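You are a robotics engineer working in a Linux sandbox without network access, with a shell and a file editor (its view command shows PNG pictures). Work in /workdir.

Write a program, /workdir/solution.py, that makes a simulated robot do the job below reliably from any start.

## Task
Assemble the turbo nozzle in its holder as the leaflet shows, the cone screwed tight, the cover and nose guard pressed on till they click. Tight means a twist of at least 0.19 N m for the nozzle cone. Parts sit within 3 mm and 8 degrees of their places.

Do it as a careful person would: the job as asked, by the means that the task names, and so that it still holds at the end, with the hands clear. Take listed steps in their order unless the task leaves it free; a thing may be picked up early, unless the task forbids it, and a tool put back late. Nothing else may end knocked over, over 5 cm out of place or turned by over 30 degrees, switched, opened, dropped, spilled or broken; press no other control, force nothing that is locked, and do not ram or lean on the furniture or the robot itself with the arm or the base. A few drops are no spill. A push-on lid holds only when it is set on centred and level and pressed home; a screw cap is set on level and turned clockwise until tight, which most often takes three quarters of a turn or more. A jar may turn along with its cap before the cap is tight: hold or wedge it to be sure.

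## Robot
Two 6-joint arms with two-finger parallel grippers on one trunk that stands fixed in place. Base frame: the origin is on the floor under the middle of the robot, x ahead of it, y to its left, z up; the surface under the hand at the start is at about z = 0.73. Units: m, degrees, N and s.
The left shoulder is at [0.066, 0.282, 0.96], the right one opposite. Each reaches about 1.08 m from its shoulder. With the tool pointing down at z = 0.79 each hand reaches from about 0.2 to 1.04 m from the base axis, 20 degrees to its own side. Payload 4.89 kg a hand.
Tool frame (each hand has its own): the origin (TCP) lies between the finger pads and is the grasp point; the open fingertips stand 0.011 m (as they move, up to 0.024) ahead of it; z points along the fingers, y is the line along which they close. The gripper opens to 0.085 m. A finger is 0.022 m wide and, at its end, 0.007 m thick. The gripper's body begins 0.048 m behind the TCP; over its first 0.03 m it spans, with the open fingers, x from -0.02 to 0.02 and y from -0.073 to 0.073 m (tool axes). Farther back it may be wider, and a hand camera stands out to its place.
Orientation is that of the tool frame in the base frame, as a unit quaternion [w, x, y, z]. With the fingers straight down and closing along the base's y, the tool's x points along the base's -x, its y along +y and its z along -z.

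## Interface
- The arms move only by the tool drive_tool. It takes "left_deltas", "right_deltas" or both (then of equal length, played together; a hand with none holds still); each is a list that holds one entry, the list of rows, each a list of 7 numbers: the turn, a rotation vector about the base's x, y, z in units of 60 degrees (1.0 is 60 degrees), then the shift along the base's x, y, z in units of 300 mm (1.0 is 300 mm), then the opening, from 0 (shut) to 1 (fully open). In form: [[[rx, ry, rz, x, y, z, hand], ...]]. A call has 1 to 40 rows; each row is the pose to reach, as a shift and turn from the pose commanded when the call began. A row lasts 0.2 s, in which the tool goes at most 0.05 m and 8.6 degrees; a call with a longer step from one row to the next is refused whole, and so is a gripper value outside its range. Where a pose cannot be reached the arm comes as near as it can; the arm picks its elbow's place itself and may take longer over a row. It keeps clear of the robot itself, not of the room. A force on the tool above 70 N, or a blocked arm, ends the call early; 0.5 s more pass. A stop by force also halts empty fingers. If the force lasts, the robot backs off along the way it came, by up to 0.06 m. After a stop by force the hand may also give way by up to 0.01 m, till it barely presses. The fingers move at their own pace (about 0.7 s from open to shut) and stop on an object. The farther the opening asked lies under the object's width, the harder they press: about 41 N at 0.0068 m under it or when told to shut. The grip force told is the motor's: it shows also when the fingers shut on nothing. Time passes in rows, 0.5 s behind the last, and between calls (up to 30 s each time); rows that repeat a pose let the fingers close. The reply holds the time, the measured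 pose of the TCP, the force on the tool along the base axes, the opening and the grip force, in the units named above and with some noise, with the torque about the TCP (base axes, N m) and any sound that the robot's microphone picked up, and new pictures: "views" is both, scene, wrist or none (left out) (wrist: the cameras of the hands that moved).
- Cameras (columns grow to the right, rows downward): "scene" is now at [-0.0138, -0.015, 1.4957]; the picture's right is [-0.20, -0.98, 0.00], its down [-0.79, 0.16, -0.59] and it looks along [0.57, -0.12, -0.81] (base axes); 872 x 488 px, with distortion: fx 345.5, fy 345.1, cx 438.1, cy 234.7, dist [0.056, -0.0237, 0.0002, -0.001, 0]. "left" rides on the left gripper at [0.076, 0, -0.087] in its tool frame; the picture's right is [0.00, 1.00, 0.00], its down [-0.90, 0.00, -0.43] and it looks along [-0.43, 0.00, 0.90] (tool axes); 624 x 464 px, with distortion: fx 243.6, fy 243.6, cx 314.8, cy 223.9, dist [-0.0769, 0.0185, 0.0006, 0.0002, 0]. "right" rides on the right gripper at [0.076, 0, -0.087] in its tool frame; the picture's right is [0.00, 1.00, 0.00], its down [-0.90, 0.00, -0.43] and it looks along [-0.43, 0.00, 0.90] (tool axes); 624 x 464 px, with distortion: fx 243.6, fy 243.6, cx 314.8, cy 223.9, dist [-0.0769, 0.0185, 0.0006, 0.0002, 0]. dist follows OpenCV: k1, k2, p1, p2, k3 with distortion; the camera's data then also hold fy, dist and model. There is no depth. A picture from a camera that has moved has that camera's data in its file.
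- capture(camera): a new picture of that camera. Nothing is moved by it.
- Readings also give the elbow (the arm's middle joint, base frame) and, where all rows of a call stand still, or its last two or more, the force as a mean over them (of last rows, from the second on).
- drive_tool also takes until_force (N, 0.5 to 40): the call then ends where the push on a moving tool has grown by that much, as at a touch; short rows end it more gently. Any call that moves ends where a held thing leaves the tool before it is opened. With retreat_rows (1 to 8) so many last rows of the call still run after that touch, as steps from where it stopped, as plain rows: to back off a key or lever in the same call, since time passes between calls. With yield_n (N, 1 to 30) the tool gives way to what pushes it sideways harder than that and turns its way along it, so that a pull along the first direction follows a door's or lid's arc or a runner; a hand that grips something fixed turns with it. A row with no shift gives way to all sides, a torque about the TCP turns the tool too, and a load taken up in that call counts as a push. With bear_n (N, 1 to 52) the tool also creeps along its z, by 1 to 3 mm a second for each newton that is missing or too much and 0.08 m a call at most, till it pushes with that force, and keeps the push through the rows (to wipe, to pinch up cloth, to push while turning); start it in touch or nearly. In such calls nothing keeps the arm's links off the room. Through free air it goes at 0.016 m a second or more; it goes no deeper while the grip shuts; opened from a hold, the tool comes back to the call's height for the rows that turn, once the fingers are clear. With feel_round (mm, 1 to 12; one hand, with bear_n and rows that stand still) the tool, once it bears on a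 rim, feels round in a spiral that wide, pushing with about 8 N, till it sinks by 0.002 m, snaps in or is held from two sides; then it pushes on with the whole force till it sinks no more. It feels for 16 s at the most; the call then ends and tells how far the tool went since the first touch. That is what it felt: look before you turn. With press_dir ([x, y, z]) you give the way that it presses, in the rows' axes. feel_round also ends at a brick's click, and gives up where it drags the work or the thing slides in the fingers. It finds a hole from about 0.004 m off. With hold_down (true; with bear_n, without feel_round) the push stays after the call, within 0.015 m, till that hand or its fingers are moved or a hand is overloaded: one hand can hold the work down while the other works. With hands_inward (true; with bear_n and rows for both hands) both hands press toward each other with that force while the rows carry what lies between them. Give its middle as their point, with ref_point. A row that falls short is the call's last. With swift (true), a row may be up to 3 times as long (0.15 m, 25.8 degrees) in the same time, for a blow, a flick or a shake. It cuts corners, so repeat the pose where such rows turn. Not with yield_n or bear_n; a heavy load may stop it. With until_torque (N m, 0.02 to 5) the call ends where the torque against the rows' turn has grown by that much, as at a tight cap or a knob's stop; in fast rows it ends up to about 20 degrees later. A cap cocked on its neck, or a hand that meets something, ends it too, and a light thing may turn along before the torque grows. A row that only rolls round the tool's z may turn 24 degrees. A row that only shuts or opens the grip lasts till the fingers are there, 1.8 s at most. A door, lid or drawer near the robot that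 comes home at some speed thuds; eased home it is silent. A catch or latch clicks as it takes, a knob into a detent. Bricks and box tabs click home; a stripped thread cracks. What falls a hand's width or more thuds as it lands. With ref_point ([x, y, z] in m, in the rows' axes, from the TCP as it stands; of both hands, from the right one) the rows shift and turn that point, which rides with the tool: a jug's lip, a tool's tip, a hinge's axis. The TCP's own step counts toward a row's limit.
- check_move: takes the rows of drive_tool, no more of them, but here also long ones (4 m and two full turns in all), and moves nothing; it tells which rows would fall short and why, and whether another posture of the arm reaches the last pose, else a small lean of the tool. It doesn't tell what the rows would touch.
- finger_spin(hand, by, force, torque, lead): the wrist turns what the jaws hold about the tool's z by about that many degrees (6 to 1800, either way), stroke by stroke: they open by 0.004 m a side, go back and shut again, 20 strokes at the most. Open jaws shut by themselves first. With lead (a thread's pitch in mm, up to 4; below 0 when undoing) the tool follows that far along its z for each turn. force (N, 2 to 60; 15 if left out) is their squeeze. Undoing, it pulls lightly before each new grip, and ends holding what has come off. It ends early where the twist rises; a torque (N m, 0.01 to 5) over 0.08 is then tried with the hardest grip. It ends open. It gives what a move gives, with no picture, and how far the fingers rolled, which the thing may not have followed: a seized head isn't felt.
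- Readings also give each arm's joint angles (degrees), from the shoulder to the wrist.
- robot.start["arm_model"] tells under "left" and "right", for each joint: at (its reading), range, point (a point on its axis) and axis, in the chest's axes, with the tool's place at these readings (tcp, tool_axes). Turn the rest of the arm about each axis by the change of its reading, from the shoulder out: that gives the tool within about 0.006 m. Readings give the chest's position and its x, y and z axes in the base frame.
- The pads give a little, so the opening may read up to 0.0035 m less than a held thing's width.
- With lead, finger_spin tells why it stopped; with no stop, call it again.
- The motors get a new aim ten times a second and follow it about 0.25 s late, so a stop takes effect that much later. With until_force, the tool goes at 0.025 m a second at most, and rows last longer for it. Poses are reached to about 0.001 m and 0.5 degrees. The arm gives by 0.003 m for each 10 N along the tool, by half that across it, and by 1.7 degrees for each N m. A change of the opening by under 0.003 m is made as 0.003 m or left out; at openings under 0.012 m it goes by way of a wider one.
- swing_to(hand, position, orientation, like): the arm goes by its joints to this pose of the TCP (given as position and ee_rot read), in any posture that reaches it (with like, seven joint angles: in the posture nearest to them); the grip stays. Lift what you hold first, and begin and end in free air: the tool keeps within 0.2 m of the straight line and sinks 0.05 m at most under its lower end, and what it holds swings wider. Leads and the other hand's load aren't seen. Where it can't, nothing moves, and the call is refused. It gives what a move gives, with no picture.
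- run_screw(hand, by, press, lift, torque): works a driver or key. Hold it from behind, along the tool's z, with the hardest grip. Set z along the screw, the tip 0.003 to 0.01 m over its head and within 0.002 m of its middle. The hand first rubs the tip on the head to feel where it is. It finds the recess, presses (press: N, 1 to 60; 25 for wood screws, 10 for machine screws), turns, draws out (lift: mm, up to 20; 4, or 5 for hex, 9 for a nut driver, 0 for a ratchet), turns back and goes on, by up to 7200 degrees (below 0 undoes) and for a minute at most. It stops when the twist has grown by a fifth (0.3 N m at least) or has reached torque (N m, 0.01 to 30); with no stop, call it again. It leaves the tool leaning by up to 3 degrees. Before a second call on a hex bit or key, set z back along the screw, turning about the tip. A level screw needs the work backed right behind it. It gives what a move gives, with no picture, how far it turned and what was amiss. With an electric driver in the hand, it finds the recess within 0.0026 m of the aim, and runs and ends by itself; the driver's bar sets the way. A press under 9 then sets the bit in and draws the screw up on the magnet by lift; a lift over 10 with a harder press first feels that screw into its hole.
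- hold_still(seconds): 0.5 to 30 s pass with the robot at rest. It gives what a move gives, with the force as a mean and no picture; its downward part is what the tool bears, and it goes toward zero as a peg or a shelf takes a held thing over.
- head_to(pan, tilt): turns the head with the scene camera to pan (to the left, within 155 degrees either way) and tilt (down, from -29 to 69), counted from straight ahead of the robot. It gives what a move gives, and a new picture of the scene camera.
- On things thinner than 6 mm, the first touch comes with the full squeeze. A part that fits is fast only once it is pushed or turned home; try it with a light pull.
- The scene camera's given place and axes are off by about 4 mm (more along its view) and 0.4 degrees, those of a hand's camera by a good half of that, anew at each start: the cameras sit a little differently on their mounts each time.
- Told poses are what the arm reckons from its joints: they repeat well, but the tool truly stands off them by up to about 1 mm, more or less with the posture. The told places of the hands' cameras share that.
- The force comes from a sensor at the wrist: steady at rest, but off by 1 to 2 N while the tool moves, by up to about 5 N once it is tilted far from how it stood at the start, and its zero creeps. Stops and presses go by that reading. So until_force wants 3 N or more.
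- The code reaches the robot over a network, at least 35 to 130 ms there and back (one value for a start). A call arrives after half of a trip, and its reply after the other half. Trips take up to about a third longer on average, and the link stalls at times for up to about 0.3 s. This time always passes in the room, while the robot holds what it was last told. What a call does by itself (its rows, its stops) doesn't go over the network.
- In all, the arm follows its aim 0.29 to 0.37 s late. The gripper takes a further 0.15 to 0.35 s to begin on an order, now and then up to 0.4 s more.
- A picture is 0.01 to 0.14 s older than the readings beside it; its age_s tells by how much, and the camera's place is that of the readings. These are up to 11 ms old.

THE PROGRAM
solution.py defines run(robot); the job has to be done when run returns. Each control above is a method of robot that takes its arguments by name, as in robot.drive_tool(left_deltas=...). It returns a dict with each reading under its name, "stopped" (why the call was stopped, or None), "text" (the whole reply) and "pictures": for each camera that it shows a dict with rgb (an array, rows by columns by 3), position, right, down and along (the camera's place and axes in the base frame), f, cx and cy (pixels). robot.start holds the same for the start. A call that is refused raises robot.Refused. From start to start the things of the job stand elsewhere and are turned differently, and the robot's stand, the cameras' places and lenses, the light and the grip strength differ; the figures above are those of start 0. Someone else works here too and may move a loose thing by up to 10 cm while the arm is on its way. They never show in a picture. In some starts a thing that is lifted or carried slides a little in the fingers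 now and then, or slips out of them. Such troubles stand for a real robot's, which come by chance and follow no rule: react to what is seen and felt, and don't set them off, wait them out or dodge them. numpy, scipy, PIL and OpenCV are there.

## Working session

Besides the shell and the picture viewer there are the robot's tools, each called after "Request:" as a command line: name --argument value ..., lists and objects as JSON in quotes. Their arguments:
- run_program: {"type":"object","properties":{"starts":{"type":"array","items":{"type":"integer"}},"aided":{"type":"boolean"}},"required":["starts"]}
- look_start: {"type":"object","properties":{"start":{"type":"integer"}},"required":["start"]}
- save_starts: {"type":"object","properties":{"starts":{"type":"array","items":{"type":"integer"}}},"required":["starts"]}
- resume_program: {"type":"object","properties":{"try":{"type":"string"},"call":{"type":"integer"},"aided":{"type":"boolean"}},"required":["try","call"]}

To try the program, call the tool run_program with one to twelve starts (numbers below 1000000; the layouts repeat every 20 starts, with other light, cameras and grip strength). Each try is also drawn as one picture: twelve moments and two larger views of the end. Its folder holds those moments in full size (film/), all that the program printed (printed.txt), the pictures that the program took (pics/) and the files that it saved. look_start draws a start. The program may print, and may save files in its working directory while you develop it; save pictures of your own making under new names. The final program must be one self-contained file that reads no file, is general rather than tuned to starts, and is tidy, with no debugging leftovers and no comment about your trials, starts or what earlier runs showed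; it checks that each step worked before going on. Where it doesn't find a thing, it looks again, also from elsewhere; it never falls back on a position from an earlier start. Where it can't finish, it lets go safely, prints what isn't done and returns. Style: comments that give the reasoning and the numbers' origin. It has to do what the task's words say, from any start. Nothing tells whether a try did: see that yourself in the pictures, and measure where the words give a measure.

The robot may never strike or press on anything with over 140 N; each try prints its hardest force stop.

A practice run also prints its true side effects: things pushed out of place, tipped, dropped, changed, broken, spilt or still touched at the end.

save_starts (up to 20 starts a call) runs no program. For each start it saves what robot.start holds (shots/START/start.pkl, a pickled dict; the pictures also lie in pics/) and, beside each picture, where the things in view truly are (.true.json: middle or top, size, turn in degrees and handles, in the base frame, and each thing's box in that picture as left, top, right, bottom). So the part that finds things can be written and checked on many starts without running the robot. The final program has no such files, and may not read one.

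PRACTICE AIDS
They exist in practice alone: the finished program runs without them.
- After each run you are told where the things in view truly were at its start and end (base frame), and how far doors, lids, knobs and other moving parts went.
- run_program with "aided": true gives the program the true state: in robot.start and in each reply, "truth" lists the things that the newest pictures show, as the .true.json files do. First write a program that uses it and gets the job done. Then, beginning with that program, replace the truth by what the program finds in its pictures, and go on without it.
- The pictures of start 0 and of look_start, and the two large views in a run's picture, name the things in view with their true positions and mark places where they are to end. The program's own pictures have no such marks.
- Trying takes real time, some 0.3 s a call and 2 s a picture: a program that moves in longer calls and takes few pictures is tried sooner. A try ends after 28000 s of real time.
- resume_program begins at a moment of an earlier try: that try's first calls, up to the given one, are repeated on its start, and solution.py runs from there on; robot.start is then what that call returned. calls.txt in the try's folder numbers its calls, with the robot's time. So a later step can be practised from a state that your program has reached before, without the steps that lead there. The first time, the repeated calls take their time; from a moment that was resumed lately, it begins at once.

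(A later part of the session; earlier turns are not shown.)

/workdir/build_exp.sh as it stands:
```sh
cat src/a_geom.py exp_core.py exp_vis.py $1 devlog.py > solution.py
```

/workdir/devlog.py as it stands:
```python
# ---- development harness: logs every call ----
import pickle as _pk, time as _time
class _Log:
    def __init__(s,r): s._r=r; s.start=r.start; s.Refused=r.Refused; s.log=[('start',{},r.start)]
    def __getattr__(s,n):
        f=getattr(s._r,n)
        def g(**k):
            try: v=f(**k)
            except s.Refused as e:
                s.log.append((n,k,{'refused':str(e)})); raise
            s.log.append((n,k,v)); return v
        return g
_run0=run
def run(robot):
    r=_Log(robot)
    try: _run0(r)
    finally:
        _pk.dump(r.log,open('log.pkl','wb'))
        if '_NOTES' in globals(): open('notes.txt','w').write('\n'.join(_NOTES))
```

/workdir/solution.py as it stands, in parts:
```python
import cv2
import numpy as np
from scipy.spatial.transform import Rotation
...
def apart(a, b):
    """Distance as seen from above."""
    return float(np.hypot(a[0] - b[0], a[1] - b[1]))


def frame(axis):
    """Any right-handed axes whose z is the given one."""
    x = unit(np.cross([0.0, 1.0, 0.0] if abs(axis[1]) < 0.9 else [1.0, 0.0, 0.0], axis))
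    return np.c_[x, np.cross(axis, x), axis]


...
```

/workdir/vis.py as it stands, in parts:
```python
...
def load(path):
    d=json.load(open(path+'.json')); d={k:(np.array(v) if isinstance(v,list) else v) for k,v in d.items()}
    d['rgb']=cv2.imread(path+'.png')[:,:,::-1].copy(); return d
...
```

```bash
cd /workdir; cp src/a_geom.py a_geom_old.py; sed -i 's#src/a_geom.py#a_geom_old.py#' build_exp.sh
cat > src/a_geom.py <<'E'
import cv2
import numpy as np
from scipy.optimize import least_squares
from scipy.spatial.transform import Rotation

MM = 0.001
UP = np.array([0.0, 0.0, 1.0])
BENCH = 0.73  # the bench top as the task gives it; each hand measures it again


class Mishap(Exception):
    """A step did not work; the job looks at how things stand and tries again."""


# ---------------------------------------------------------------- geometry

def turn(axis, degrees):
    return Rotation.from_rotvec(np.asarray(axis, float) * np.radians(degrees)).as_matrix()


def unit(v):
    return v / np.linalg.norm(v, axis=-1, keepdims=True)


def heading(degrees):
    return np.array([np.cos(np.radians(degrees)), np.sin(np.radians(degrees)), 0.0])


def bearing(v):
    return np.degrees(np.arctan2(v[1], v[0]))


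def wrap(degrees):
    return (degrees + 180.0) % 360.0 - 180.0


def angle(a, b):
    return np.degrees(np.arccos(np.clip(unit(a) @ unit(b), -1.0, 1.0)))


def apart(a, b):
    """Distance as seen from above."""
    return np.linalg.norm((np.asarray(a) - b)[..., :2], axis=-1)


def ramp(x, low, high):
    return np.clip((x - low) / (high - low), 0.0, 1.0)


def circle(count):
    a = np.linspace(0, 2 * np.pi, count, endpoint=False)
    return np.c_[np.cos(a), np.sin(a), np.zeros(count)]


class Pose:
    """Where a turned part is: the middle of its foot, and its axis from foot to top."""

    def __init__(self, foot, axis=UP):
        self.foot, self.axis = np.array(foot, float), np.array(axis, float)
        self.tilt = angle(self.axis, UP)
        across = unit(np.cross([0.0, 1.0, 0.0] if abs(axis[1]) < 0.9 else [1.0, 0.0, 0.0], axis))
        self.axes = np.c_[across, np.cross(axis, across), axis]

    def at(self, height):
        return self.foot + np.multiply.outer(height, self.axis)

    def moved(self, shift, rotation=np.eye(3), pivot=np.zeros(3)):
        return Pose(pivot + rotation @ (self.foot - pivot) + shift, rotation @ self.axis)


class Solid:
    """A turned shape. section: its (radius, height) corners in mm, anticlockwise;
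    paint: (colour, from, to) bands in mm; rests: the tilts at which it can lie on the bench."""

    CELL = 0.1 * MM

    def __init__(self, section, paint, rests=(0,)):
        self.section, self.paint, self.rests = np.array(section, float) * MM, paint, rests
        self.radius, self.height = self.section.max(0)
        self.steps = np.roll(self.section, -1, 0) - self.section
        self.normals = unit(np.c_[self.steps[:, 1], -self.steps[:, 0]])
        self.filled = np.zeros((int(self.height / self.CELL) + 5, int(self.radius / self.CELL) + 5), np.uint8)
        cv2.fillPoly(self.filled, [np.round(self.section / self.CELL + [0, 1]).astype(np.int32)], 1)

    def middle(self, pose):
        return pose.at(self.height / 2)

    def lowest(self, pose):
        t = np.radians(pose.tilt)
        return pose.foot[2] + (self.section @ [-np.sin(t), np.cos(t)]).min()

    def resting(self, spot, tilt=0, towards=0):
        """The pose in which it rests on a spot, its middle right above it."""
        axis = turn(heading(towards + 90), tilt) @ UP
        pose = Pose(spot - axis * self.height / 2, axis)
        return pose.moved(UP * (spot[2] - self.lowest(pose)))

    def shows(self, points, outward, eye):
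        """Which surface points (own axes) the solid does not screen from the eye."""
        reach = np.arange(0.6 * MM, np.hypot(2 * self.radius, self.height), 0.7 * MM)
        ray = (points + 0.2 * MM * outward)[:, None] + unit(eye - points)[:, None] * reach[:, None]
        col = np.minimum(np.hypot(ray[..., 0], ray[..., 1]) / self.CELL + 0.5, self.filled.shape[1] - 1)
        row = np.clip(ray[..., 2] / self.CELL + 1.5, 0, self.filled.shape[0] - 1)
        return ~self.filled[row.astype(int), col.astype(int)].any(1)

    def edges(self, pose, eye, spacing):
        """Points and tangents of the rims and flanks that show as edges from the eye."""
        eye = (eye - pose.foot) @ pose.axes
        off, towards = np.hypot(eye[0], eye[1]), bearing(eye)
        points, tangents, outward = [], [], []
        for (r, z), step, before, after in zip(self.section, self.steps, np.roll(self.normals, 1, 0), self.normals):
            if r > 0 and before[0] * after[1] - before[1] * after[0] > 0:
                ring = circle(max(12, int(2 * np.pi * r / spacing)))
                facing = [n[0] * (ring @ eye - r) + n[1] * (eye[2] - z) > 0 for n in (before, after)]
                sharp = before @ after < 0.5  # a blunt corner shows only against what lies behind it
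                ring = ring[(facing[0] | facing[1]) if sharp else (facing[0] ^ facing[1])]
                mid = unit(before + after)
                points.append(r * ring + z * UP)
                tangents.append(np.cross(UP, ring))
                outward.append(mid[0] * ring + mid[1] * UP)
            grazing = after[0] * r + after[1] * (z - eye[2])
            if r > 0 and after[0] > 0.1 and abs(grazing) < after[0] * off:
                count = max(1, int(np.linalg.norm(step) / spacing))
                along = (np.arange(count)[:, None] + 0.5) / count
                for side in (-1, 1):
                    spoke = np.array([heading(towards + side * np.degrees(np.arccos(grazing / (after[0] * off)))), UP])
                    points.append(([r, z] + along * step) @ spoke)
                    tangents.append(np.tile(unit(step @ spoke), (count, 1)))
                    outward.append(np.tile(after @ spoke, (count, 1)))
        points, tangents, outward = map(np.vstack, (points, tangents, outward))
        seen = self.shows(points, outward, eye)
        return pose.foot + points[seen] @ pose.axes.T, tangents[seen] @ pose.axes.T

    def patches(self, pose, eye):
        """For each band of paint: its colour, points on it that the eye sees, and how large each looks."""
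        eye = (eye - pose.foot) @ pose.axes
        ring, share = circle(12), np.array([0.15, 0.5, 0.85])[:, None, None]
        r, z = (self.section + share * self.steps).reshape(-1, 2).T[:, :, None, None]
        sideways, upward = np.tile(self.normals, (3, 1)).T[:, :, None, None]
        points, outward = r * ring + z * UP, sideways * ring + upward * UP
        area = np.tile(np.linalg.norm(self.steps, axis=1), 3)[:, None] * r[..., 0]
        size = area * (outward * unit(eye - points)).sum(-1)
        points, outward, size = points[size > 0], outward[size > 0], size[size > 0]
        seen = self.shows(points, outward, eye)
        for colour, low, high in self.paint:
            band = seen & (points[:, 2] >= low * MM) & (points[:, 2] <= high * MM)
            if band.any():
                yield colour, pose.foot + points[band] @ pose.axes.T, size[band]

E
cat > src/b_parts.py <<'E'

# ---------------------------------------------------------------- the parts

class Part(Solid):
    """A part of the kit. All in mm, measured with the hand cameras and by touch:
    width: across it where the jaws take it upright; bite: how far under its top the fingertips go then;
    waist: the height on it at which it is taken to be turned over;
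    entry, home: the height of its foot over the bench where it first can meet the nozzle, and when seated."""

    def __init__(self, name, fixing, width, bite, waist, entry, home, **shape):
        super().__init__(**shape)
        self.name, self.fixing = name, fixing
        self.width, self.bite, self.waist, self.entry, self.home = np.array([width, bite, waist, entry, home]) * MM


# Only what stands clear of the holder: the flange, the thread and the recess in it.
BODY = Solid([(0, 24), (21, 24), (21, 28), (16.2, 28), (16.2, 37), (15.5, 38), (13.5, 38), (13.5, 34), (0, 34)],
             [("yellow", 24, 38)])

# In the leaflet's order.
PARTS = [
    Part("gauze filter", "drop", width=14, bite=7, waist=12, entry=38, home=22, rests=(0, 90, 180),
         section=[(0, 0), (6.9, 0), (6.9, 24), (0, 24)], paint=[("blue", 0, 2), ("blue", 20, 24)]),
    Part("swirl insert", "drop", width=26, bite=11, waist=11, entry=46, home=34, rests=(0, 90, 180),
         section=[(7.5, 0), (12.85, 0), (12.85, 16), (11.7, 16.5), (11.7, 22), (6.3, 22), (6.3, 16), (0, 16),
                  (0, 14), (7.5, 14)], paint=[("yellow", 0, 22)]),
    Part("rotor", "drop", width=16, bite=20, waist=17, entry=56, home=51, rests=(0, 90),
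         section=[(0, 0), (6, 0), (6, 8.2), (7.8, 8.2), (7.8, 28.3), (3.55, 28.3), (3.55, 35.6), (0, 35.6)],
         paint=[("green", 8.2, 28.3)]),
    Part("ceramic seat", "drop", width=16, bite=6.5, waist=2, entry=87, home=81, rests=(0, 90),
         section=[(3.7, 0), (7.9, 0), (7.9, 7.8), (3.7, 7.8)], paint=[("white", 0, 7.8)]),
    Part("nozzle cone", "screw", width=42, bite=52, waist=15, entry=89, home=29.5, rests=(0, 102, 180),
         section=[(16.5, 0), (20.9, 0), (20.9, 27.7), (12.9, 58), (12.9, 66), (2.5, 66), (2.5, 62), (8.5, 62),
                  (16.5, 30)], paint=[("steel", 0, 66)]),
    Part("nozzle cover", "snap", width=18, bite=6, waist=12, entry=96, home=41.3, rests=(0, 102, 180),
         section=[(21.5, 0), (24.6, 0), (24.6, 18.3), (16.6, 49), (16.6, 57), (9.6, 57), (9.6, 64), (5, 64),
                  (5, 56), (13, 56), (21.5, 20)], paint=[("red", 0, 64)]),
    Part("nose guard", "snap", width=30, bite=9, waist=3, entry=106, home=99.1, rests=(0, 90),
         section=[(10.6, 0), (14.9, 0), (14.9, 11.6), (10.6, 11.6)], paint=[("black", 0, 11.6)]),
]

E
cat > src/c_sight.py <<'E'

# ---------------------------------------------------------------- seeing

def blur(image, sigma):
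    return cv2.GaussianBlur(image, (0, 0), sigma)


def camera_axes(picture):
    return Rotation.from_matrix(np.c_[picture["right"], picture["down"], picture["along"]]).as_matrix()


class View:
    """A picture with the place of its camera, and the maps of colour and of edges drawn from it."""

    def __init__(self, picture, eye, axes, free_rows=None):
        self.lens, self.eye, self.axes = picture, np.array(eye, float), axes
        rgb = picture["rgb"].astype(np.float32)
        self.free_rows = free_rows or len(rgb)
        # Brightness, red against green, and yellow against blue: an edge may show in any of them.
        opponents = np.array([[0.33, 0.5, 0.4], [0.34, -0.5, 0.4], [0.33, 0.0, -0.8]], np.float32)
        self.shades = blur(rgb @ opponents, 0.6)

        # In logarithms, a shadow or a dim camera changes neither a hue nor a contrast.
        logs = np.log(blur(rgb, 0.7) + 10)
        slope = [cv2.Sobel(logs @ opponents, cv2.CV_32F, dx, 1 - dx, scale=1 / 8) for dx in (1, 0)]
        doubled = ((slope[0] + 1j * slope[1]) ** 2).sum(2)  # doubling the angle drops an edge's sign
        doubled /= abs(doubled) + 0.03 ** 2  # 3 % a pixel is about the limit of the bench's own mottling
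        self.grain = blur(np.dstack([doubled.real, doubled.imag]), 0.8)

        # Most of any picture is the grey bench, so its median gives the colour cast.
        red, blue = (c - np.median(c) for c in (logs[..., 0] - logs[..., 1], logs[..., 2] - logs[..., 1]))
        grey = cv2.cvtColor(np.ascontiguousarray(picture["rgb"]), cv2.COLOR_RGB2GRAY)
        light = np.log((blur(grey.astype(np.float32), 0.7) + 10) / (cv2.medianBlur(grey, 91) + 10.0))
        plain = 1 - ramp(np.hypot(red, blue), 0.2, 0.35)
        # Each ramp ends at about the palest that the part was measured to look.
        self.colours = {
            "blue": ramp(blue - red, 0.25, 0.5),
            "green": ramp(-np.maximum(red, blue), 0.08, 0.22),
            "red": ramp(red + blue, 0.4, 0.7),
            "yellow": ramp(-blue, 0.4, 0.8),
            "white": plain * ramp(light, 0.08, 0.3),
            "black": plain * ramp(-light, 0.3, 0.7),
            "steel": plain * ramp(light, -1.2, -0.8) * ramp(blur(abs(doubled), 2.5), 0.1, 0.3),
        }
        self.paper = logs[..., 2]  # in the blue channel, yellow tape is not bright

    def project(self, points, nudge=None):
        """Pixel columns and rows of points; nudge shifts (m) and turns (rad) the camera in its own axes."""
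        local = (points - self.eye) @ self.axes
        if nudge is not None:
            local = (local - nudge[:3]) @ Rotation.from_rotvec(nudge[3:]).as_matrix()
        depth = np.maximum(local[..., 2], MM)
        x, y, lens = local[..., 0] / depth, local[..., 1] / depth, self.lens
        k1, k2, p1, p2, k3 = lens["dist"]
        r2 = np.minimum(x * x + y * y, 3.5)  # beyond the picture's corners the polynomial folds back
        gain = 1 + r2 * (k1 + r2 * (k2 + r2 * k3))
        return np.stack([lens["f"] * (x * gain + 2 * p1 * x * y + p2 * (r2 + 2 * x * x)) + lens["cx"],
                         lens["fy"] * (y * gain + p1 * (r2 + 2 * y * y) + 2 * p2 * x * y) + lens["cy"]], -1)

    def pixel(self, point):
        """The length that one pixel covers at a point."""
        return np.linalg.norm(point - self.eye) / self.lens["f"]

    @staticmethod
    def read(image, pixels, how=cv2.INTER_LINEAR):
        return cv2.remap(image.astype(np.float32, copy=False), pixels.astype(np.float32), None, how)

    def outline(self, solid, pose):
        """The edges that a solid should show: points in space, their pixels, and the normals there."""
        points, tangents = solid.edges(pose, self.eye, 2 * self.pixel(pose.foot))
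        pixels = self.project(points)
        along = unit(self.project(points + 0.1 * MM * tangents) - pixels)
        return points, pixels, np.c_[-along[:, 1], along[:, 0]]

    def likeness(self, solid, pose, shifts=np.zeros((1, 3))):
        """For each small shift of a pose: the share of its edges that are there, times that of its paint."""
        middle = solid.middle(pose)
        slide = (self.project(middle + shifts) - self.project(middle))[:, None]
        _, pixels, normals = self.outline(solid, pose)
        doubled = np.c_[normals[:, 0] ** 2 - normals[:, 1] ** 2, 2 * normals.prod(1)].astype(np.float32)
        edges = np.einsum("spk,pk->s", self.read(self.grain, pixels + slide), doubled) / len(pixels)
        paint = area = 0.0
        for colour, points, size in solid.patches(pose, self.eye):
            paint = paint + self.read(self.colours[colour], self.project(points) + slide) @ size
            area += size.sum()
        return np.maximum(edges, 0) * np.sqrt(paint / area)

    def match(self, solid, spot, reach):
        """The likeness and the pose of the best way in which a solid could rest within reach of a spot."""
        step = 1.2 * self.pixel(spot)
        ticks = np.arange(-int(reach / step), int(reach / step) + 1) * step
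        shifts = np.stack(np.meshgrid(ticks, ticks, [0.0]), -1).reshape(-1, 3)
        best = 0.0, solid.resting(spot)
        for tilt in solid.rests:
            for towards in range(0, 360, 12) if 0 < tilt < 180 else [0]:
                pose = solid.resting(spot, tilt, towards)
                scores = self.likeness(solid, pose, shifts)
                if scores.max() > best[0]:
                    best = scores.max(), pose.moved(shifts[scores.argmax()])
        return best

    def spots(self, solid, bench, allowed, count):
        """The spots on the bench over which most of a solid's colour shows, in patches of its size."""
        cell = 3 * MM
        grid = np.stack(np.meshgrid(np.arange(0.15, 1.1, cell), np.arange(-0.65, 0.65, cell), [bench]), -1)[:, :, 0]
        pixels = self.project(grid + UP * min(solid.radius * 1.4, solid.height))
        colour = self.read(self.colours[solid.paint[0][0]], pixels) * (pixels[..., 1] < self.free_rows)
        size = 0.6 * solid.radius / cell
        blobs = blur(colour, size) - 0.7 * blur(colour, 2.5 * size)
        peaks = (blobs == cv2.dilate(blobs, np.ones((9, 9)))) & (blobs > 0.04)
        found = grid[peaks][np.argsort(-blobs[peaks])]
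        return found[allowed(found)][:count]

    def search(self, solid, bench, allowed, count=5):
        """Everything in the picture that may be this solid, as (likeness, pose), the likeliest first."""
        found = []
        for spot in self.spots(solid, bench, allowed, count):
            # The second round is drawn in the perspective of the place that the first one found.
            for reach in (max(solid.height / 2, solid.radius), 5 * MM):
                score, pose = self.match(solid, spot, reach)
                spot = np.r_[solid.middle(pose)[:2], bench]
            found.append((score, pose))
        return sorted(found, key=lambda each: -each[0])

    def nearest_edges(self, solid, pose, reach):
        """Points of a solid's outline, the edge pixel within reach of each, its normal and its weight."""
        points, pixels, normals = self.outline(solid, pose)
        offsets = np.arange(-reach - 1, reach + 1.01, 0.25)
        strips = self.read(self.shades, pixels[:, None] + normals[:, None] * offsets[:, None], cv2.INTER_CUBIC)
        steep = np.linalg.norm(strips[:, 4:] - strips[:, :-4], axis=2)
        left, here, right, offsets = steep[:, :-2], steep[:, 1:-1], steep[:, 2:], offsets[3:-3]
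        merit = np.sqrt(here) * ((here >= left) & (here > right)) * np.exp(-0.5 * (offsets / reach) ** 2)
        best = np.arange(len(points)), merit.argmax(1)
        vertex = 0.5 * (left - right)[best] / np.minimum((left - 2 * here + right)[best], -1e-6)
        found = pixels + normals * (offsets[best[1]] + 0.25 * np.clip(vertex, -1, 1))[:, None]
        return points, found, normals, np.minimum(here[best] / 15, 1) * (merit[best] > 0)


def refine(solid, pose, views, play, axes=np.eye(3), mount=False):
    """Fits a pose to the edges in the views. play: how far it may well shift (mm) and turn (degrees) along and
    about the given axes. With mount, the camera's error on the hand is fitted too. Gives pose and that error."""
    # The task gives the error of a hand camera as about 2 mm and 0.25 degrees.
    scale = np.r_[play, np.array([2, 2, 2, 0.3, 0.3, 0.3]) * mount] * np.tile(np.repeat([MM, np.pi / 180], 3), 2)
    free, pivot = np.flatnonzero(scale), solid.middle(pose)

    def unpack(x):
        full = np.zeros(12)
        full[free] = x * scale[free]
        return axes @ full[:3], Rotation.from_rotvec(axes @ full[3:6]).as_matrix(), full[6:]

    def misfit(x):
        shift, rotation, nudge = unpack(x)
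        gaps = [((view.project((points - pivot) @ rotation.T + pivot + shift, nudge) - found) * normals).sum(1) * weight
                for view, (points, found, normals, weight) in zip(views, edges)]
        return np.concatenate(gaps + [0.5 * x])

    x = np.zeros(len(free))
    for reach in (5, 4, 3, 2, 1.5):  # pixels: a wide search draws the outline in, a narrow one keeps off its neighbours
        shift, rotation, nudge = unpack(x)
        edges = []
        for view in views:
            points, *rest = view.nudged(nudge).nearest_edges(solid, pose.moved(shift, rotation, pivot), reach)
            edges.append(((points - pivot - shift) @ rotation + pivot, *rest))
        x = least_squares(misfit, x, loss="soft_l1", f_scale=reach / 4).x
    shift, rotation, nudge = unpack(x)
    return pose.moved(shift, rotation, pivot), nudge

E
python - <<'E'
import re
s=open('/workdir/src/c_sight.py').read()
s=s.replace('''    def project(self, points, nudge=None):
        """Pixel columns and rows of points; nudge shifts (m) and turns (rad) the camera in its own axes."""
        local = (points - self.eye) @ self.axes
        if nudge is not None:
            local = (local - nudge[:3]) @ Rotation.from_rotvec(nudge[3:]).as_matrix()
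''','''    def nudged(self, error):
        """The same picture, its camera shifted (m) and turned (rad) in its own axes."""
        view = copy.copy(self)
        view.eye = self.eye + self.axes @ error[:3]
        view.axes = self.axes @ Rotation.from_rotvec(error[3:]).as_matrix()
        return view

    def project(self, points):
        """The pixel columns and rows of points."""
        local = (points - self.eye) @ self.axes
''')
s=s.replace('''        gaps = [((view.project((points - pivot) @ rotation.T + pivot + shift, nudge) - found) * normals).sum(1) * weight
                for view, (points, found, normals, weight) in zip(views, edges)]
        return np.concatenate(gaps + [0.5 * x])
''','''        gaps = [0.5 * x]
        for view, (points, found, normals, weight) in zip(views, edges):
            drawn = view.nudged(nudge).project((points - pivot) @ rotation.T + pivot + shift)
            gaps.append(((drawn - found) * normals).sum(1) * weight)
        return np.concatenate(gaps)
''')
open('/workdir/src/c_sight.py','w').write(s)
s=open('/workdir/src/a_geom.py').read()
s=s.replace('import cv2\n','import copy\n\nimport cv2\n',1)
open('/workdir/src/a_geom.py','w').write(s)
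E
cat > t_scene.py <<'E'
import pickle,json,glob,time,sys
for f in ('a_geom','b_parts','c_sight'): exec(open(f'src/{f}.py').read())
np.set_printoptions(precision=2,suppress=True,linewidth=200)
for s in range(0,20,int(sys.argv[2]) if len(sys.argv)>2 else 1):
    d=pickle.load(open(f'shots/{s}/start.pkl','rb')); h=sys.argv[1]
    T={t['name']:t for t in json.load(open(glob.glob(f'shots/{s}/pics/*{h}*.true.json')[0]))['things']}
    if 'nozzle inlet body' not in T: continue
    p=d['pictures'][h]; t0=time.time(); v=View(p,p['position'],camera_axes(p),None if h=='scene' else 240)
    b=np.array(T['nozzle inlet body']['centre']); dirn=heading(T['nozzle inlet body']['yaw']+90)
    out=[]
    for P in [BODY]+PARTS:
        n=getattr(P,'name','nozzle inlet body')
        if n not in T: continue
        c=np.array(T[n]['centre'])
        if v.project(c)[1]>v.free_rows-10: continue
        ok=(lambda q:apart(q,np.zeros(3))<.88) if P is BODY else (lambda q:(apart(q,b)<.33)&(apart(q,b)>.045)&((q-b)@dirn<.14))
        F=v.search(P,.73 if P is not BODY else .754,ok,12 if P is BODY else 5)
        good=[(sc,ps) for sc,ps in F if apart(P.middle(ps),c)<.025]; bad=[sc for sc,ps in F if apart(P.middle(ps),c)>=.025]
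        out.append('%s %s/%.2f'%(n.split()[-1],('%.2f'%good[0][0]+('' if abs(good[0][1].tilt-T[n]['tilt'])<5 and (T[n]['tilt']==0 or abs(wrap(bearing(good[0][1].axis)-T[n]['yaw']))<20) else '!')) if good else '--',max(bad+[0])))
    print(s,'%.0fs'%(time.time()-t0),*out,sep=' | ')
E
python t_scene.py scene
```

```text
0 | 3s | body 0.56/0.44 | filter 0.57/0.00 | insert 0.66!/0.36 | rotor 0.24/0.00 | seat 0.29!/0.63 | cone --/0.38 | cover 0.58/0.00 | guard 0.68/0.41
1 | 3s | body 0.48/0.38 | filter 0.43/0.00 | insert 0.48!/0.42 | rotor 0.21/0.00 | seat 0.40/0.20 | cone --/0.35 | cover 0.51/0.00 | guard 0.57/0.43
2 | 3s | body 0.48/0.42 | filter 0.44/0.00 | insert 0.59!/0.45 | rotor 0.21!/0.00 | seat 0.36!/0.21 | cone --/0.37 | cover 0.49/0.00 | guard 0.59/0.20
3 | 3s | body 0.49/0.37 | filter 0.47/0.00 | insert 0.51!/0.49 | rotor 0.24!/0.00 | seat 0.22!/0.35 | cone --/0.42 | cover 0.58/0.00 | guard 0.58!/0.31
4 | 3s | body 0.45/0.47 | filter 0.58/0.00 | insert 0.59!/0.44 | rotor 0.26!/0.00 | seat 0.35/0.26 | cone --/0.32 | cover 0.50/0.00 | guard 0.58/0.22
6 | 3s | body 0.62/0.43 | filter 0.44/0.00 | insert 0.62!/0.38 | rotor 0.28/0.00 | seat 0.33/0.34 | cone 0.36/0.33 | cover 0.87/0.00 | guard 0.64/0.47
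7 | 3s | body 0.47/0.37 | filter 0.37/0.00 | insert 0.51!/0.35 | rotor 0.29!/0.00 | seat 0.32!/0.25 | cone --/0.36 | cover 0.77/0.00 | guard 0.48!/0.72
8 | 3s | body 0.45/0.35 | filter 0.38/0.00 | insert 0.48!/0.37 | rotor 0.21!/0.00 | seat 0.22!/0.48 | cone --/0.40 | cover 0.57/0.00 | guard 0.54/0.53
9 | 2s | body 0.47/0.37 | filter 0.48/0.00 | insert 0.54!/0.34 | rotor 0.23/0.00 | seat 0.34/0.28 | cone --/0.29 | cover 0.80/0.00 | guard 0.59/0.35
10 | 3s | body 0.56/0.40 | filter 0.55/0.00 | insert --/0.35 | rotor 0.28/0.00 | seat 0.30!/0.20 | cone 0.51/0.36 | cover 0.70/0.00 | guard 0.60!/0.41
11 | 3s | body 0.54/0.39 | filter 0.53/0.00 | insert 0.50!/0.38 | rotor 0.23!/0.00 | seat 0.27/0.67 | cone --/0.40 | cover 0.78/0.00 | guard 0.55/0.32
12 | 3s | body 0.55/0.38 | filter 0.36/0.00 | insert 0.53!/0.45 | rotor 0.30/0.00 | seat 0.29/0.27 | cone --/0.25 | cover 0.86/0.00 | guard 0.56!/0.30
13 | 3s | body 0.61/0.49 | filter 0.50/0.00 | insert 0.67!/0.37 | rotor 0.33/0.00 | seat --/0.72 | cone --/0.21 | cover 0.54/0.00 | guard 0.64/0.33
14 | 3s | body 0.52/0.35 | filter 0.56/0.00 | insert 0.50!/0.43 | rotor 0.19!/0.00 | seat 0.26!/0.23 | cone --/0.28 | cover 0.60/0.00 | guard 0.60/0.37
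15 | 2s | body 0.49/0.43 | filter 0.50/0.00 | insert 0.49!/0.36 | rotor 0.18!/0.00 | seat 0.20/0.25 | cone --/0.26 | cover 0.54/0.00 | guard 0.59/0.29
16 | 3s | body 0.53/0.41 | filter 0.55/0.00 | insert 0.55!/0.35 | rotor 0.22/0.00 | seat 0.30!/0.25 | cone --/0.24 | cover 0.59/0.00 | guard 0.58!/0.26
17 | 3s | body 0.51/0.45 | filter 0.50/0.00 | insert 0.59!/0.42 | rotor 0.29/0.00 | seat 0.37/0.19 | cone --/0.42 | cover 0.56/0.00 | guard 0.67/0.28
18 | 3s | body 0.49/0.41 | filter 0.40/0.00 | insert 0.53!/0.40 | rotor 0.23/0.00 | seat 0.38/0.24 | cone --/0.41 | cover 0.72/0.18 | guard 0.58!/0.33
19 | 3s | body 0.52/0.42 | filter 0.64/0.00 | insert 0.69!/0.41 | rotor 0.27/0.00 | seat 0.41/0.27 | cone --/0.47 | cover 0.56/0.00 | guard 0.62!/0.23
```

```bash
cd /workdir; python - <<'E'
s=open('src/a_geom.py').read()
s=s.replace('from scipy.spatial.transform','from scipy.spatial import cKDTree\nfrom scipy.spatial.transform')
s=s.replace('''    def shows(self''','''    def cloud(self, pose):
        """Points about 5 mm apart on its surface."""
        rings = [r * circle(int(2 * np.pi * r / (5 * MM)) + 1) + z * UP
                 for corner, step in zip(self.section, self.steps)
                 for r, z in np.linspace(corner, corner + step, int(np.linalg.norm(step) / (5 * MM)) + 1, False)]
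        return pose.foot + np.vstack(rings) @ pose.axes.T

    def shows(self''')
open('src/a_geom.py','w').write(s)
E
cat > src/d_hand.py <<'E'

# ---------------------------------------------------------------- the hands

# The hand camera's place and axes in the tool frame, as the task gives them.
MOUNT_PLACE = np.array([0.0755, 0.0, -0.0875])
MOUNT_AXES = Rotation.from_euler("xyz", [-25.44, 0, 90], degrees=True).as_matrix()
FINGER_ROW = 240  # from this row down, a hand's picture may show its own fingers
FULL_OPEN = 0.085


def fingertip(opening):
    """How far the fingertips stand ahead of the TCP: the linkage draws them back as it opens."""
    return np.interp(opening, [0.025, 0.051, 0.07, FULL_OPEN], [0.024, 0.0209, 0.0165, 0.0108])


class Stance:
    """A pose of the tool. At yaw 0 and pitch 0 the fingers point down and the camera is on the robot's side.
    A positive pitch swings the fingers toward the camera's side, which puts the camera on top."""

    def __init__(self, point, yaw, pitch=0.0):
        self.point, self.yaw, self.pitch = np.array(point, float), yaw, pitch
        self.axes = turn(UP, yaw) @ turn([0, 1, 0], pitch) @ np.diag([-1.0, 1.0, -1.0])

    def shifted(self, by):
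        return Stance(self.point + by, self.yaw, self.pitch)

    def at_height(self, z):
        return self.shifted(UP * (z - self.point[2]))

    def turned(self, by):
        return Stance(self.point, self.yaw + by, self.pitch)

    def toward(self, other, share):
        return Stance(self.point + share * (other.point - self.point), self.yaw + share * (other.yaw - self.yaw),
                      self.pitch + share * (other.pitch - self.pitch))

    def carries(self, held):
        """The pose in the base frame of what has the given pose in the tool frame."""
        return held.moved(self.point, self.axes)

    def holds(self, pose):
        """The pose in the tool frame of what has the given pose in the base frame."""
        return pose.moved(-self.point, self.axes.T, self.point)


class Hand:
    def __init__(self, robot, side):
        self.robot, self.side = robot, side
        self.inward = 1 if side == "right" else -1
        self.shoulder = np.add(robot.start["arm_model"][side]["point"][0], robot.start["chest position"])
        self.read(robot.start)
        self.aim = Stance(self.point, wrap(bearing(self.axes[:, 1]) - 90))  # the pose last commanded
        self.asked = min(self.opening, FULL_OPEN)
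        self.mount_error = np.zeros(6)
        self.nozzle = None  # where the nozzle's axis meets the bench, as this arm reckons it
        self.part = self.held = None  # the part in the fingers, and its pose in the tool frame

    def read(self, reply):
        self.reply = reply
        self.point, self.force, self.torque, rotation, self.opening, self.squeeze = (
            np.array(reply[f"{self.side}_{name}"])
            for name in ("position", "force", "torque", "ee_rot", "opening", "grasp_force"))
        self.axes = Rotation.from_quat(np.roll(rotation, -1)).as_matrix()

    def view(self):
        """The picture that came with the last move."""
        picture = self.reply["pictures"][self.side]
        axes = camera_axes(picture)
        eye = self.point + axes @ MOUNT_AXES.T @ MOUNT_PLACE
        return View(picture, eye, axes, FINGER_ROW).nudged(self.mount_error)

    def move(self, goal=None, opening=None, step=0.045, degrees=8.0, look=False, settle=2, **stops):
        """Goes straight to a stance, in rows of the given size. Tells whether a touch or a twist ended the move."""
        start, goal = self.aim, goal or self.aim
        if opening is not None:
            self.asked = float(np.clip(opening, 0.0, FULL_OPEN))
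        rows = max(np.linalg.norm(goal.point - start.point) / step,
                   np.hypot(goal.yaw - start.yaw, goal.pitch - start.pitch) / degrees)
        # Free moves begin and end softly, which takes half as many rows again; feeling moves keep their pace.
        shares = np.linspace(0, 1, int(rows * (1 if stops else 1.6)) + 2)[1:]
        shares = shares if stops else 0.5 - 0.5 * np.cos(np.pi * shares)
        path = [start.toward(goal, share) for share in shares] + [goal] * (0 if stops else settle)
        for first in range(0, len(path), 40):
            if self.drive(path[first:first + 40], look and (stops or first + 40 >= len(path)), stops):
                return True
        return False

    def drive(self, path, look, stops):
        start, goal = self.aim, path[-1]
        rows = [[*Rotation.from_matrix(each.axes @ self.axes.T).as_rotvec(degrees=True) / 60,
                 *(each.point - start.point) / 0.3, self.asked / FULL_OPEN] for each in path]
        deltas = {f"{self.side}_deltas": [np.array(rows).tolist()]}
        self.read(self.robot.drive_tool(views="wrist" if look else "none", **deltas, **stops))
        stopped = self.reply["stopped"]
        if stopped or "bear_n" in stops:
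            # The robot itself changed the commanded pose; go on from where the tool is.
            pitch = np.degrees(np.arctan2(-self.axes[2, 0], -self.axes[2, 2]))
            self.aim = Stance(self.point, goal.yaw + wrap(bearing(self.axes[:, 1]) - 90 - goal.yaw), pitch)
        else:
            self.aim = goal
        if stopped and "left the tool" in stopped:
            raise Mishap("it slipped out of the fingers")
        if stopped and not stops:
            raise Mishap(f"the {self.side} arm was stopped: {stopped}")
        return bool(stopped)

    def wrist(self, stance):
        """The three housings of the wrist, or None if the stance is out of reach. Lengths from arm_model:
        0.242 m from the TCP to the wrist, 0.1 m between its axes, 0.134 m aside, 0.817 m of arm."""
        last = stance.point - 0.242 * stance.axes[:, 2]
        out = last - self.shoulder
        azimuth = bearing(out) - self.inward * np.degrees(np.arcsin(min(1.0, 0.134 / np.hypot(*out[:2]))))
        aside = heading(azimuth + 90)
        ahead = unit(np.cross(stance.axes[:, 2], aside))
        middle = last - 0.1 * ahead
        first = middle - 0.134 * self.inward * aside
        roll = max(abs(stance.yaw - azimuth), angle(ahead, -stance.axes[:, 0]))  # its joint ends at 175 degrees
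        if 0.25 < np.linalg.norm(first - self.shoulder) < 0.805 and roll < 165:
            return np.array([first, middle, last])
        return None

    def bubbles(self, stance, opening):
        """Spheres (x, y, z, radius) that enclose the hand and the wrist, or None if the stance is out of reach.
        The first six are the fingers. Sizes from the task and from pictures of the hand."""
        wrist = self.wrist(stance)
        if wrist is None:
            return None
        half, tip = opening / 2 / MM, fingertip(opening) / MM
        side = np.array([(-6, half + 4, tip - 5, 7), (6, half + 4, tip - 5, 7), (0, half + 7, tip - 23, 13),
                         (0, half + 17, -22, 16), (0, 52, -58, 21), (0, 20, -62, 22), (76, 10, -94, 20)])
        rest = [(-40, 0, -95, 20), (45, 0, -105, 18), (0, 0, -112, 40), (0, 0, -155, 42), (0, 0, -195, 45)]
        local = np.vstack([np.hstack([side, side * [1, -1, 1, 1]]).reshape(-1, 4), rest]) * MM
        hand = np.c_[stance.point + local[:, :3] @ stance.axes.T, local[:, 3]]
        return np.vstack([hand, np.c_[wrist, np.full(3, 0.06)]])

E
cat > dev_collect.py <<'E'
def run(robot):
    hands={s:Hand(robot,s) for s in('left','right')}
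    def park(h):
        h.move(h.aim.at_height(1.05)); h.move(Stance([.38,-.55*h.inward,1.05],0))
    for h in hands.values(): park(h)
    d=robot.head_to(pan=0,tilt=48); T={t['name']:t for t in d['truth']}
    b=np.array([*T['nozzle inlet body']['centre'][:2],.73]); by=T['nozzle inlet body']['yaw']+90
    def goto(h,s,w=.06):
        z=max(h.aim.point[2],s.point[2],.86); h.move(h.aim.at_height(z),settle=0); h.move(s.at_height(z),w,settle=0); h.move(s,look=True,settle=3)
    for h in hands.values():
        for yaw,pitch,up in((0,0,.2),(0,0,.05),(0,0,0),(-90,0,0),(-90,30,.005),(90,30,.005),(90,0,0),(45,-20,.01)):
            s=Stance(b,by*.5+yaw,pitch); s=s.shifted(UP*(.038+up)-s.axes[:,2]*.039)
            if h.wrist(s) is not None: goto(h,s)
        for P in PARTS:
            c=np.array([*T[P.name]['centre'][:2],.73])
            if min(hands.values(),key=lambda k:apart(k.shoulder,c)) is not h: continue
            for yaw in(90*h.inward,0):
                s=Stance(c+UP*(min(P.height,.05)+.039),yaw)
                if h.wrist(s) is not None: goto(h,s,2*P.radius+.02)
        if h.side=='right':
            for yaw,off in((0,(.05,0)),(0,(-.17,0)),(90,(-.05,.12)),(-90,(-.05,-.12))):
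                s=Stance(b+turn(UP,by)@[*off,.27],yaw+by*.5)
                if h.wrist(s) is not None: goto(h,s)
        park(h)
E
cat > build.sh <<'E'
cat src/a_geom.py src/b_parts.py src/c_sight.py src/d_hand.py "$@" > solution.py
E
sh build.sh dev_collect.py devlog.py
```

```text
(no output)
```

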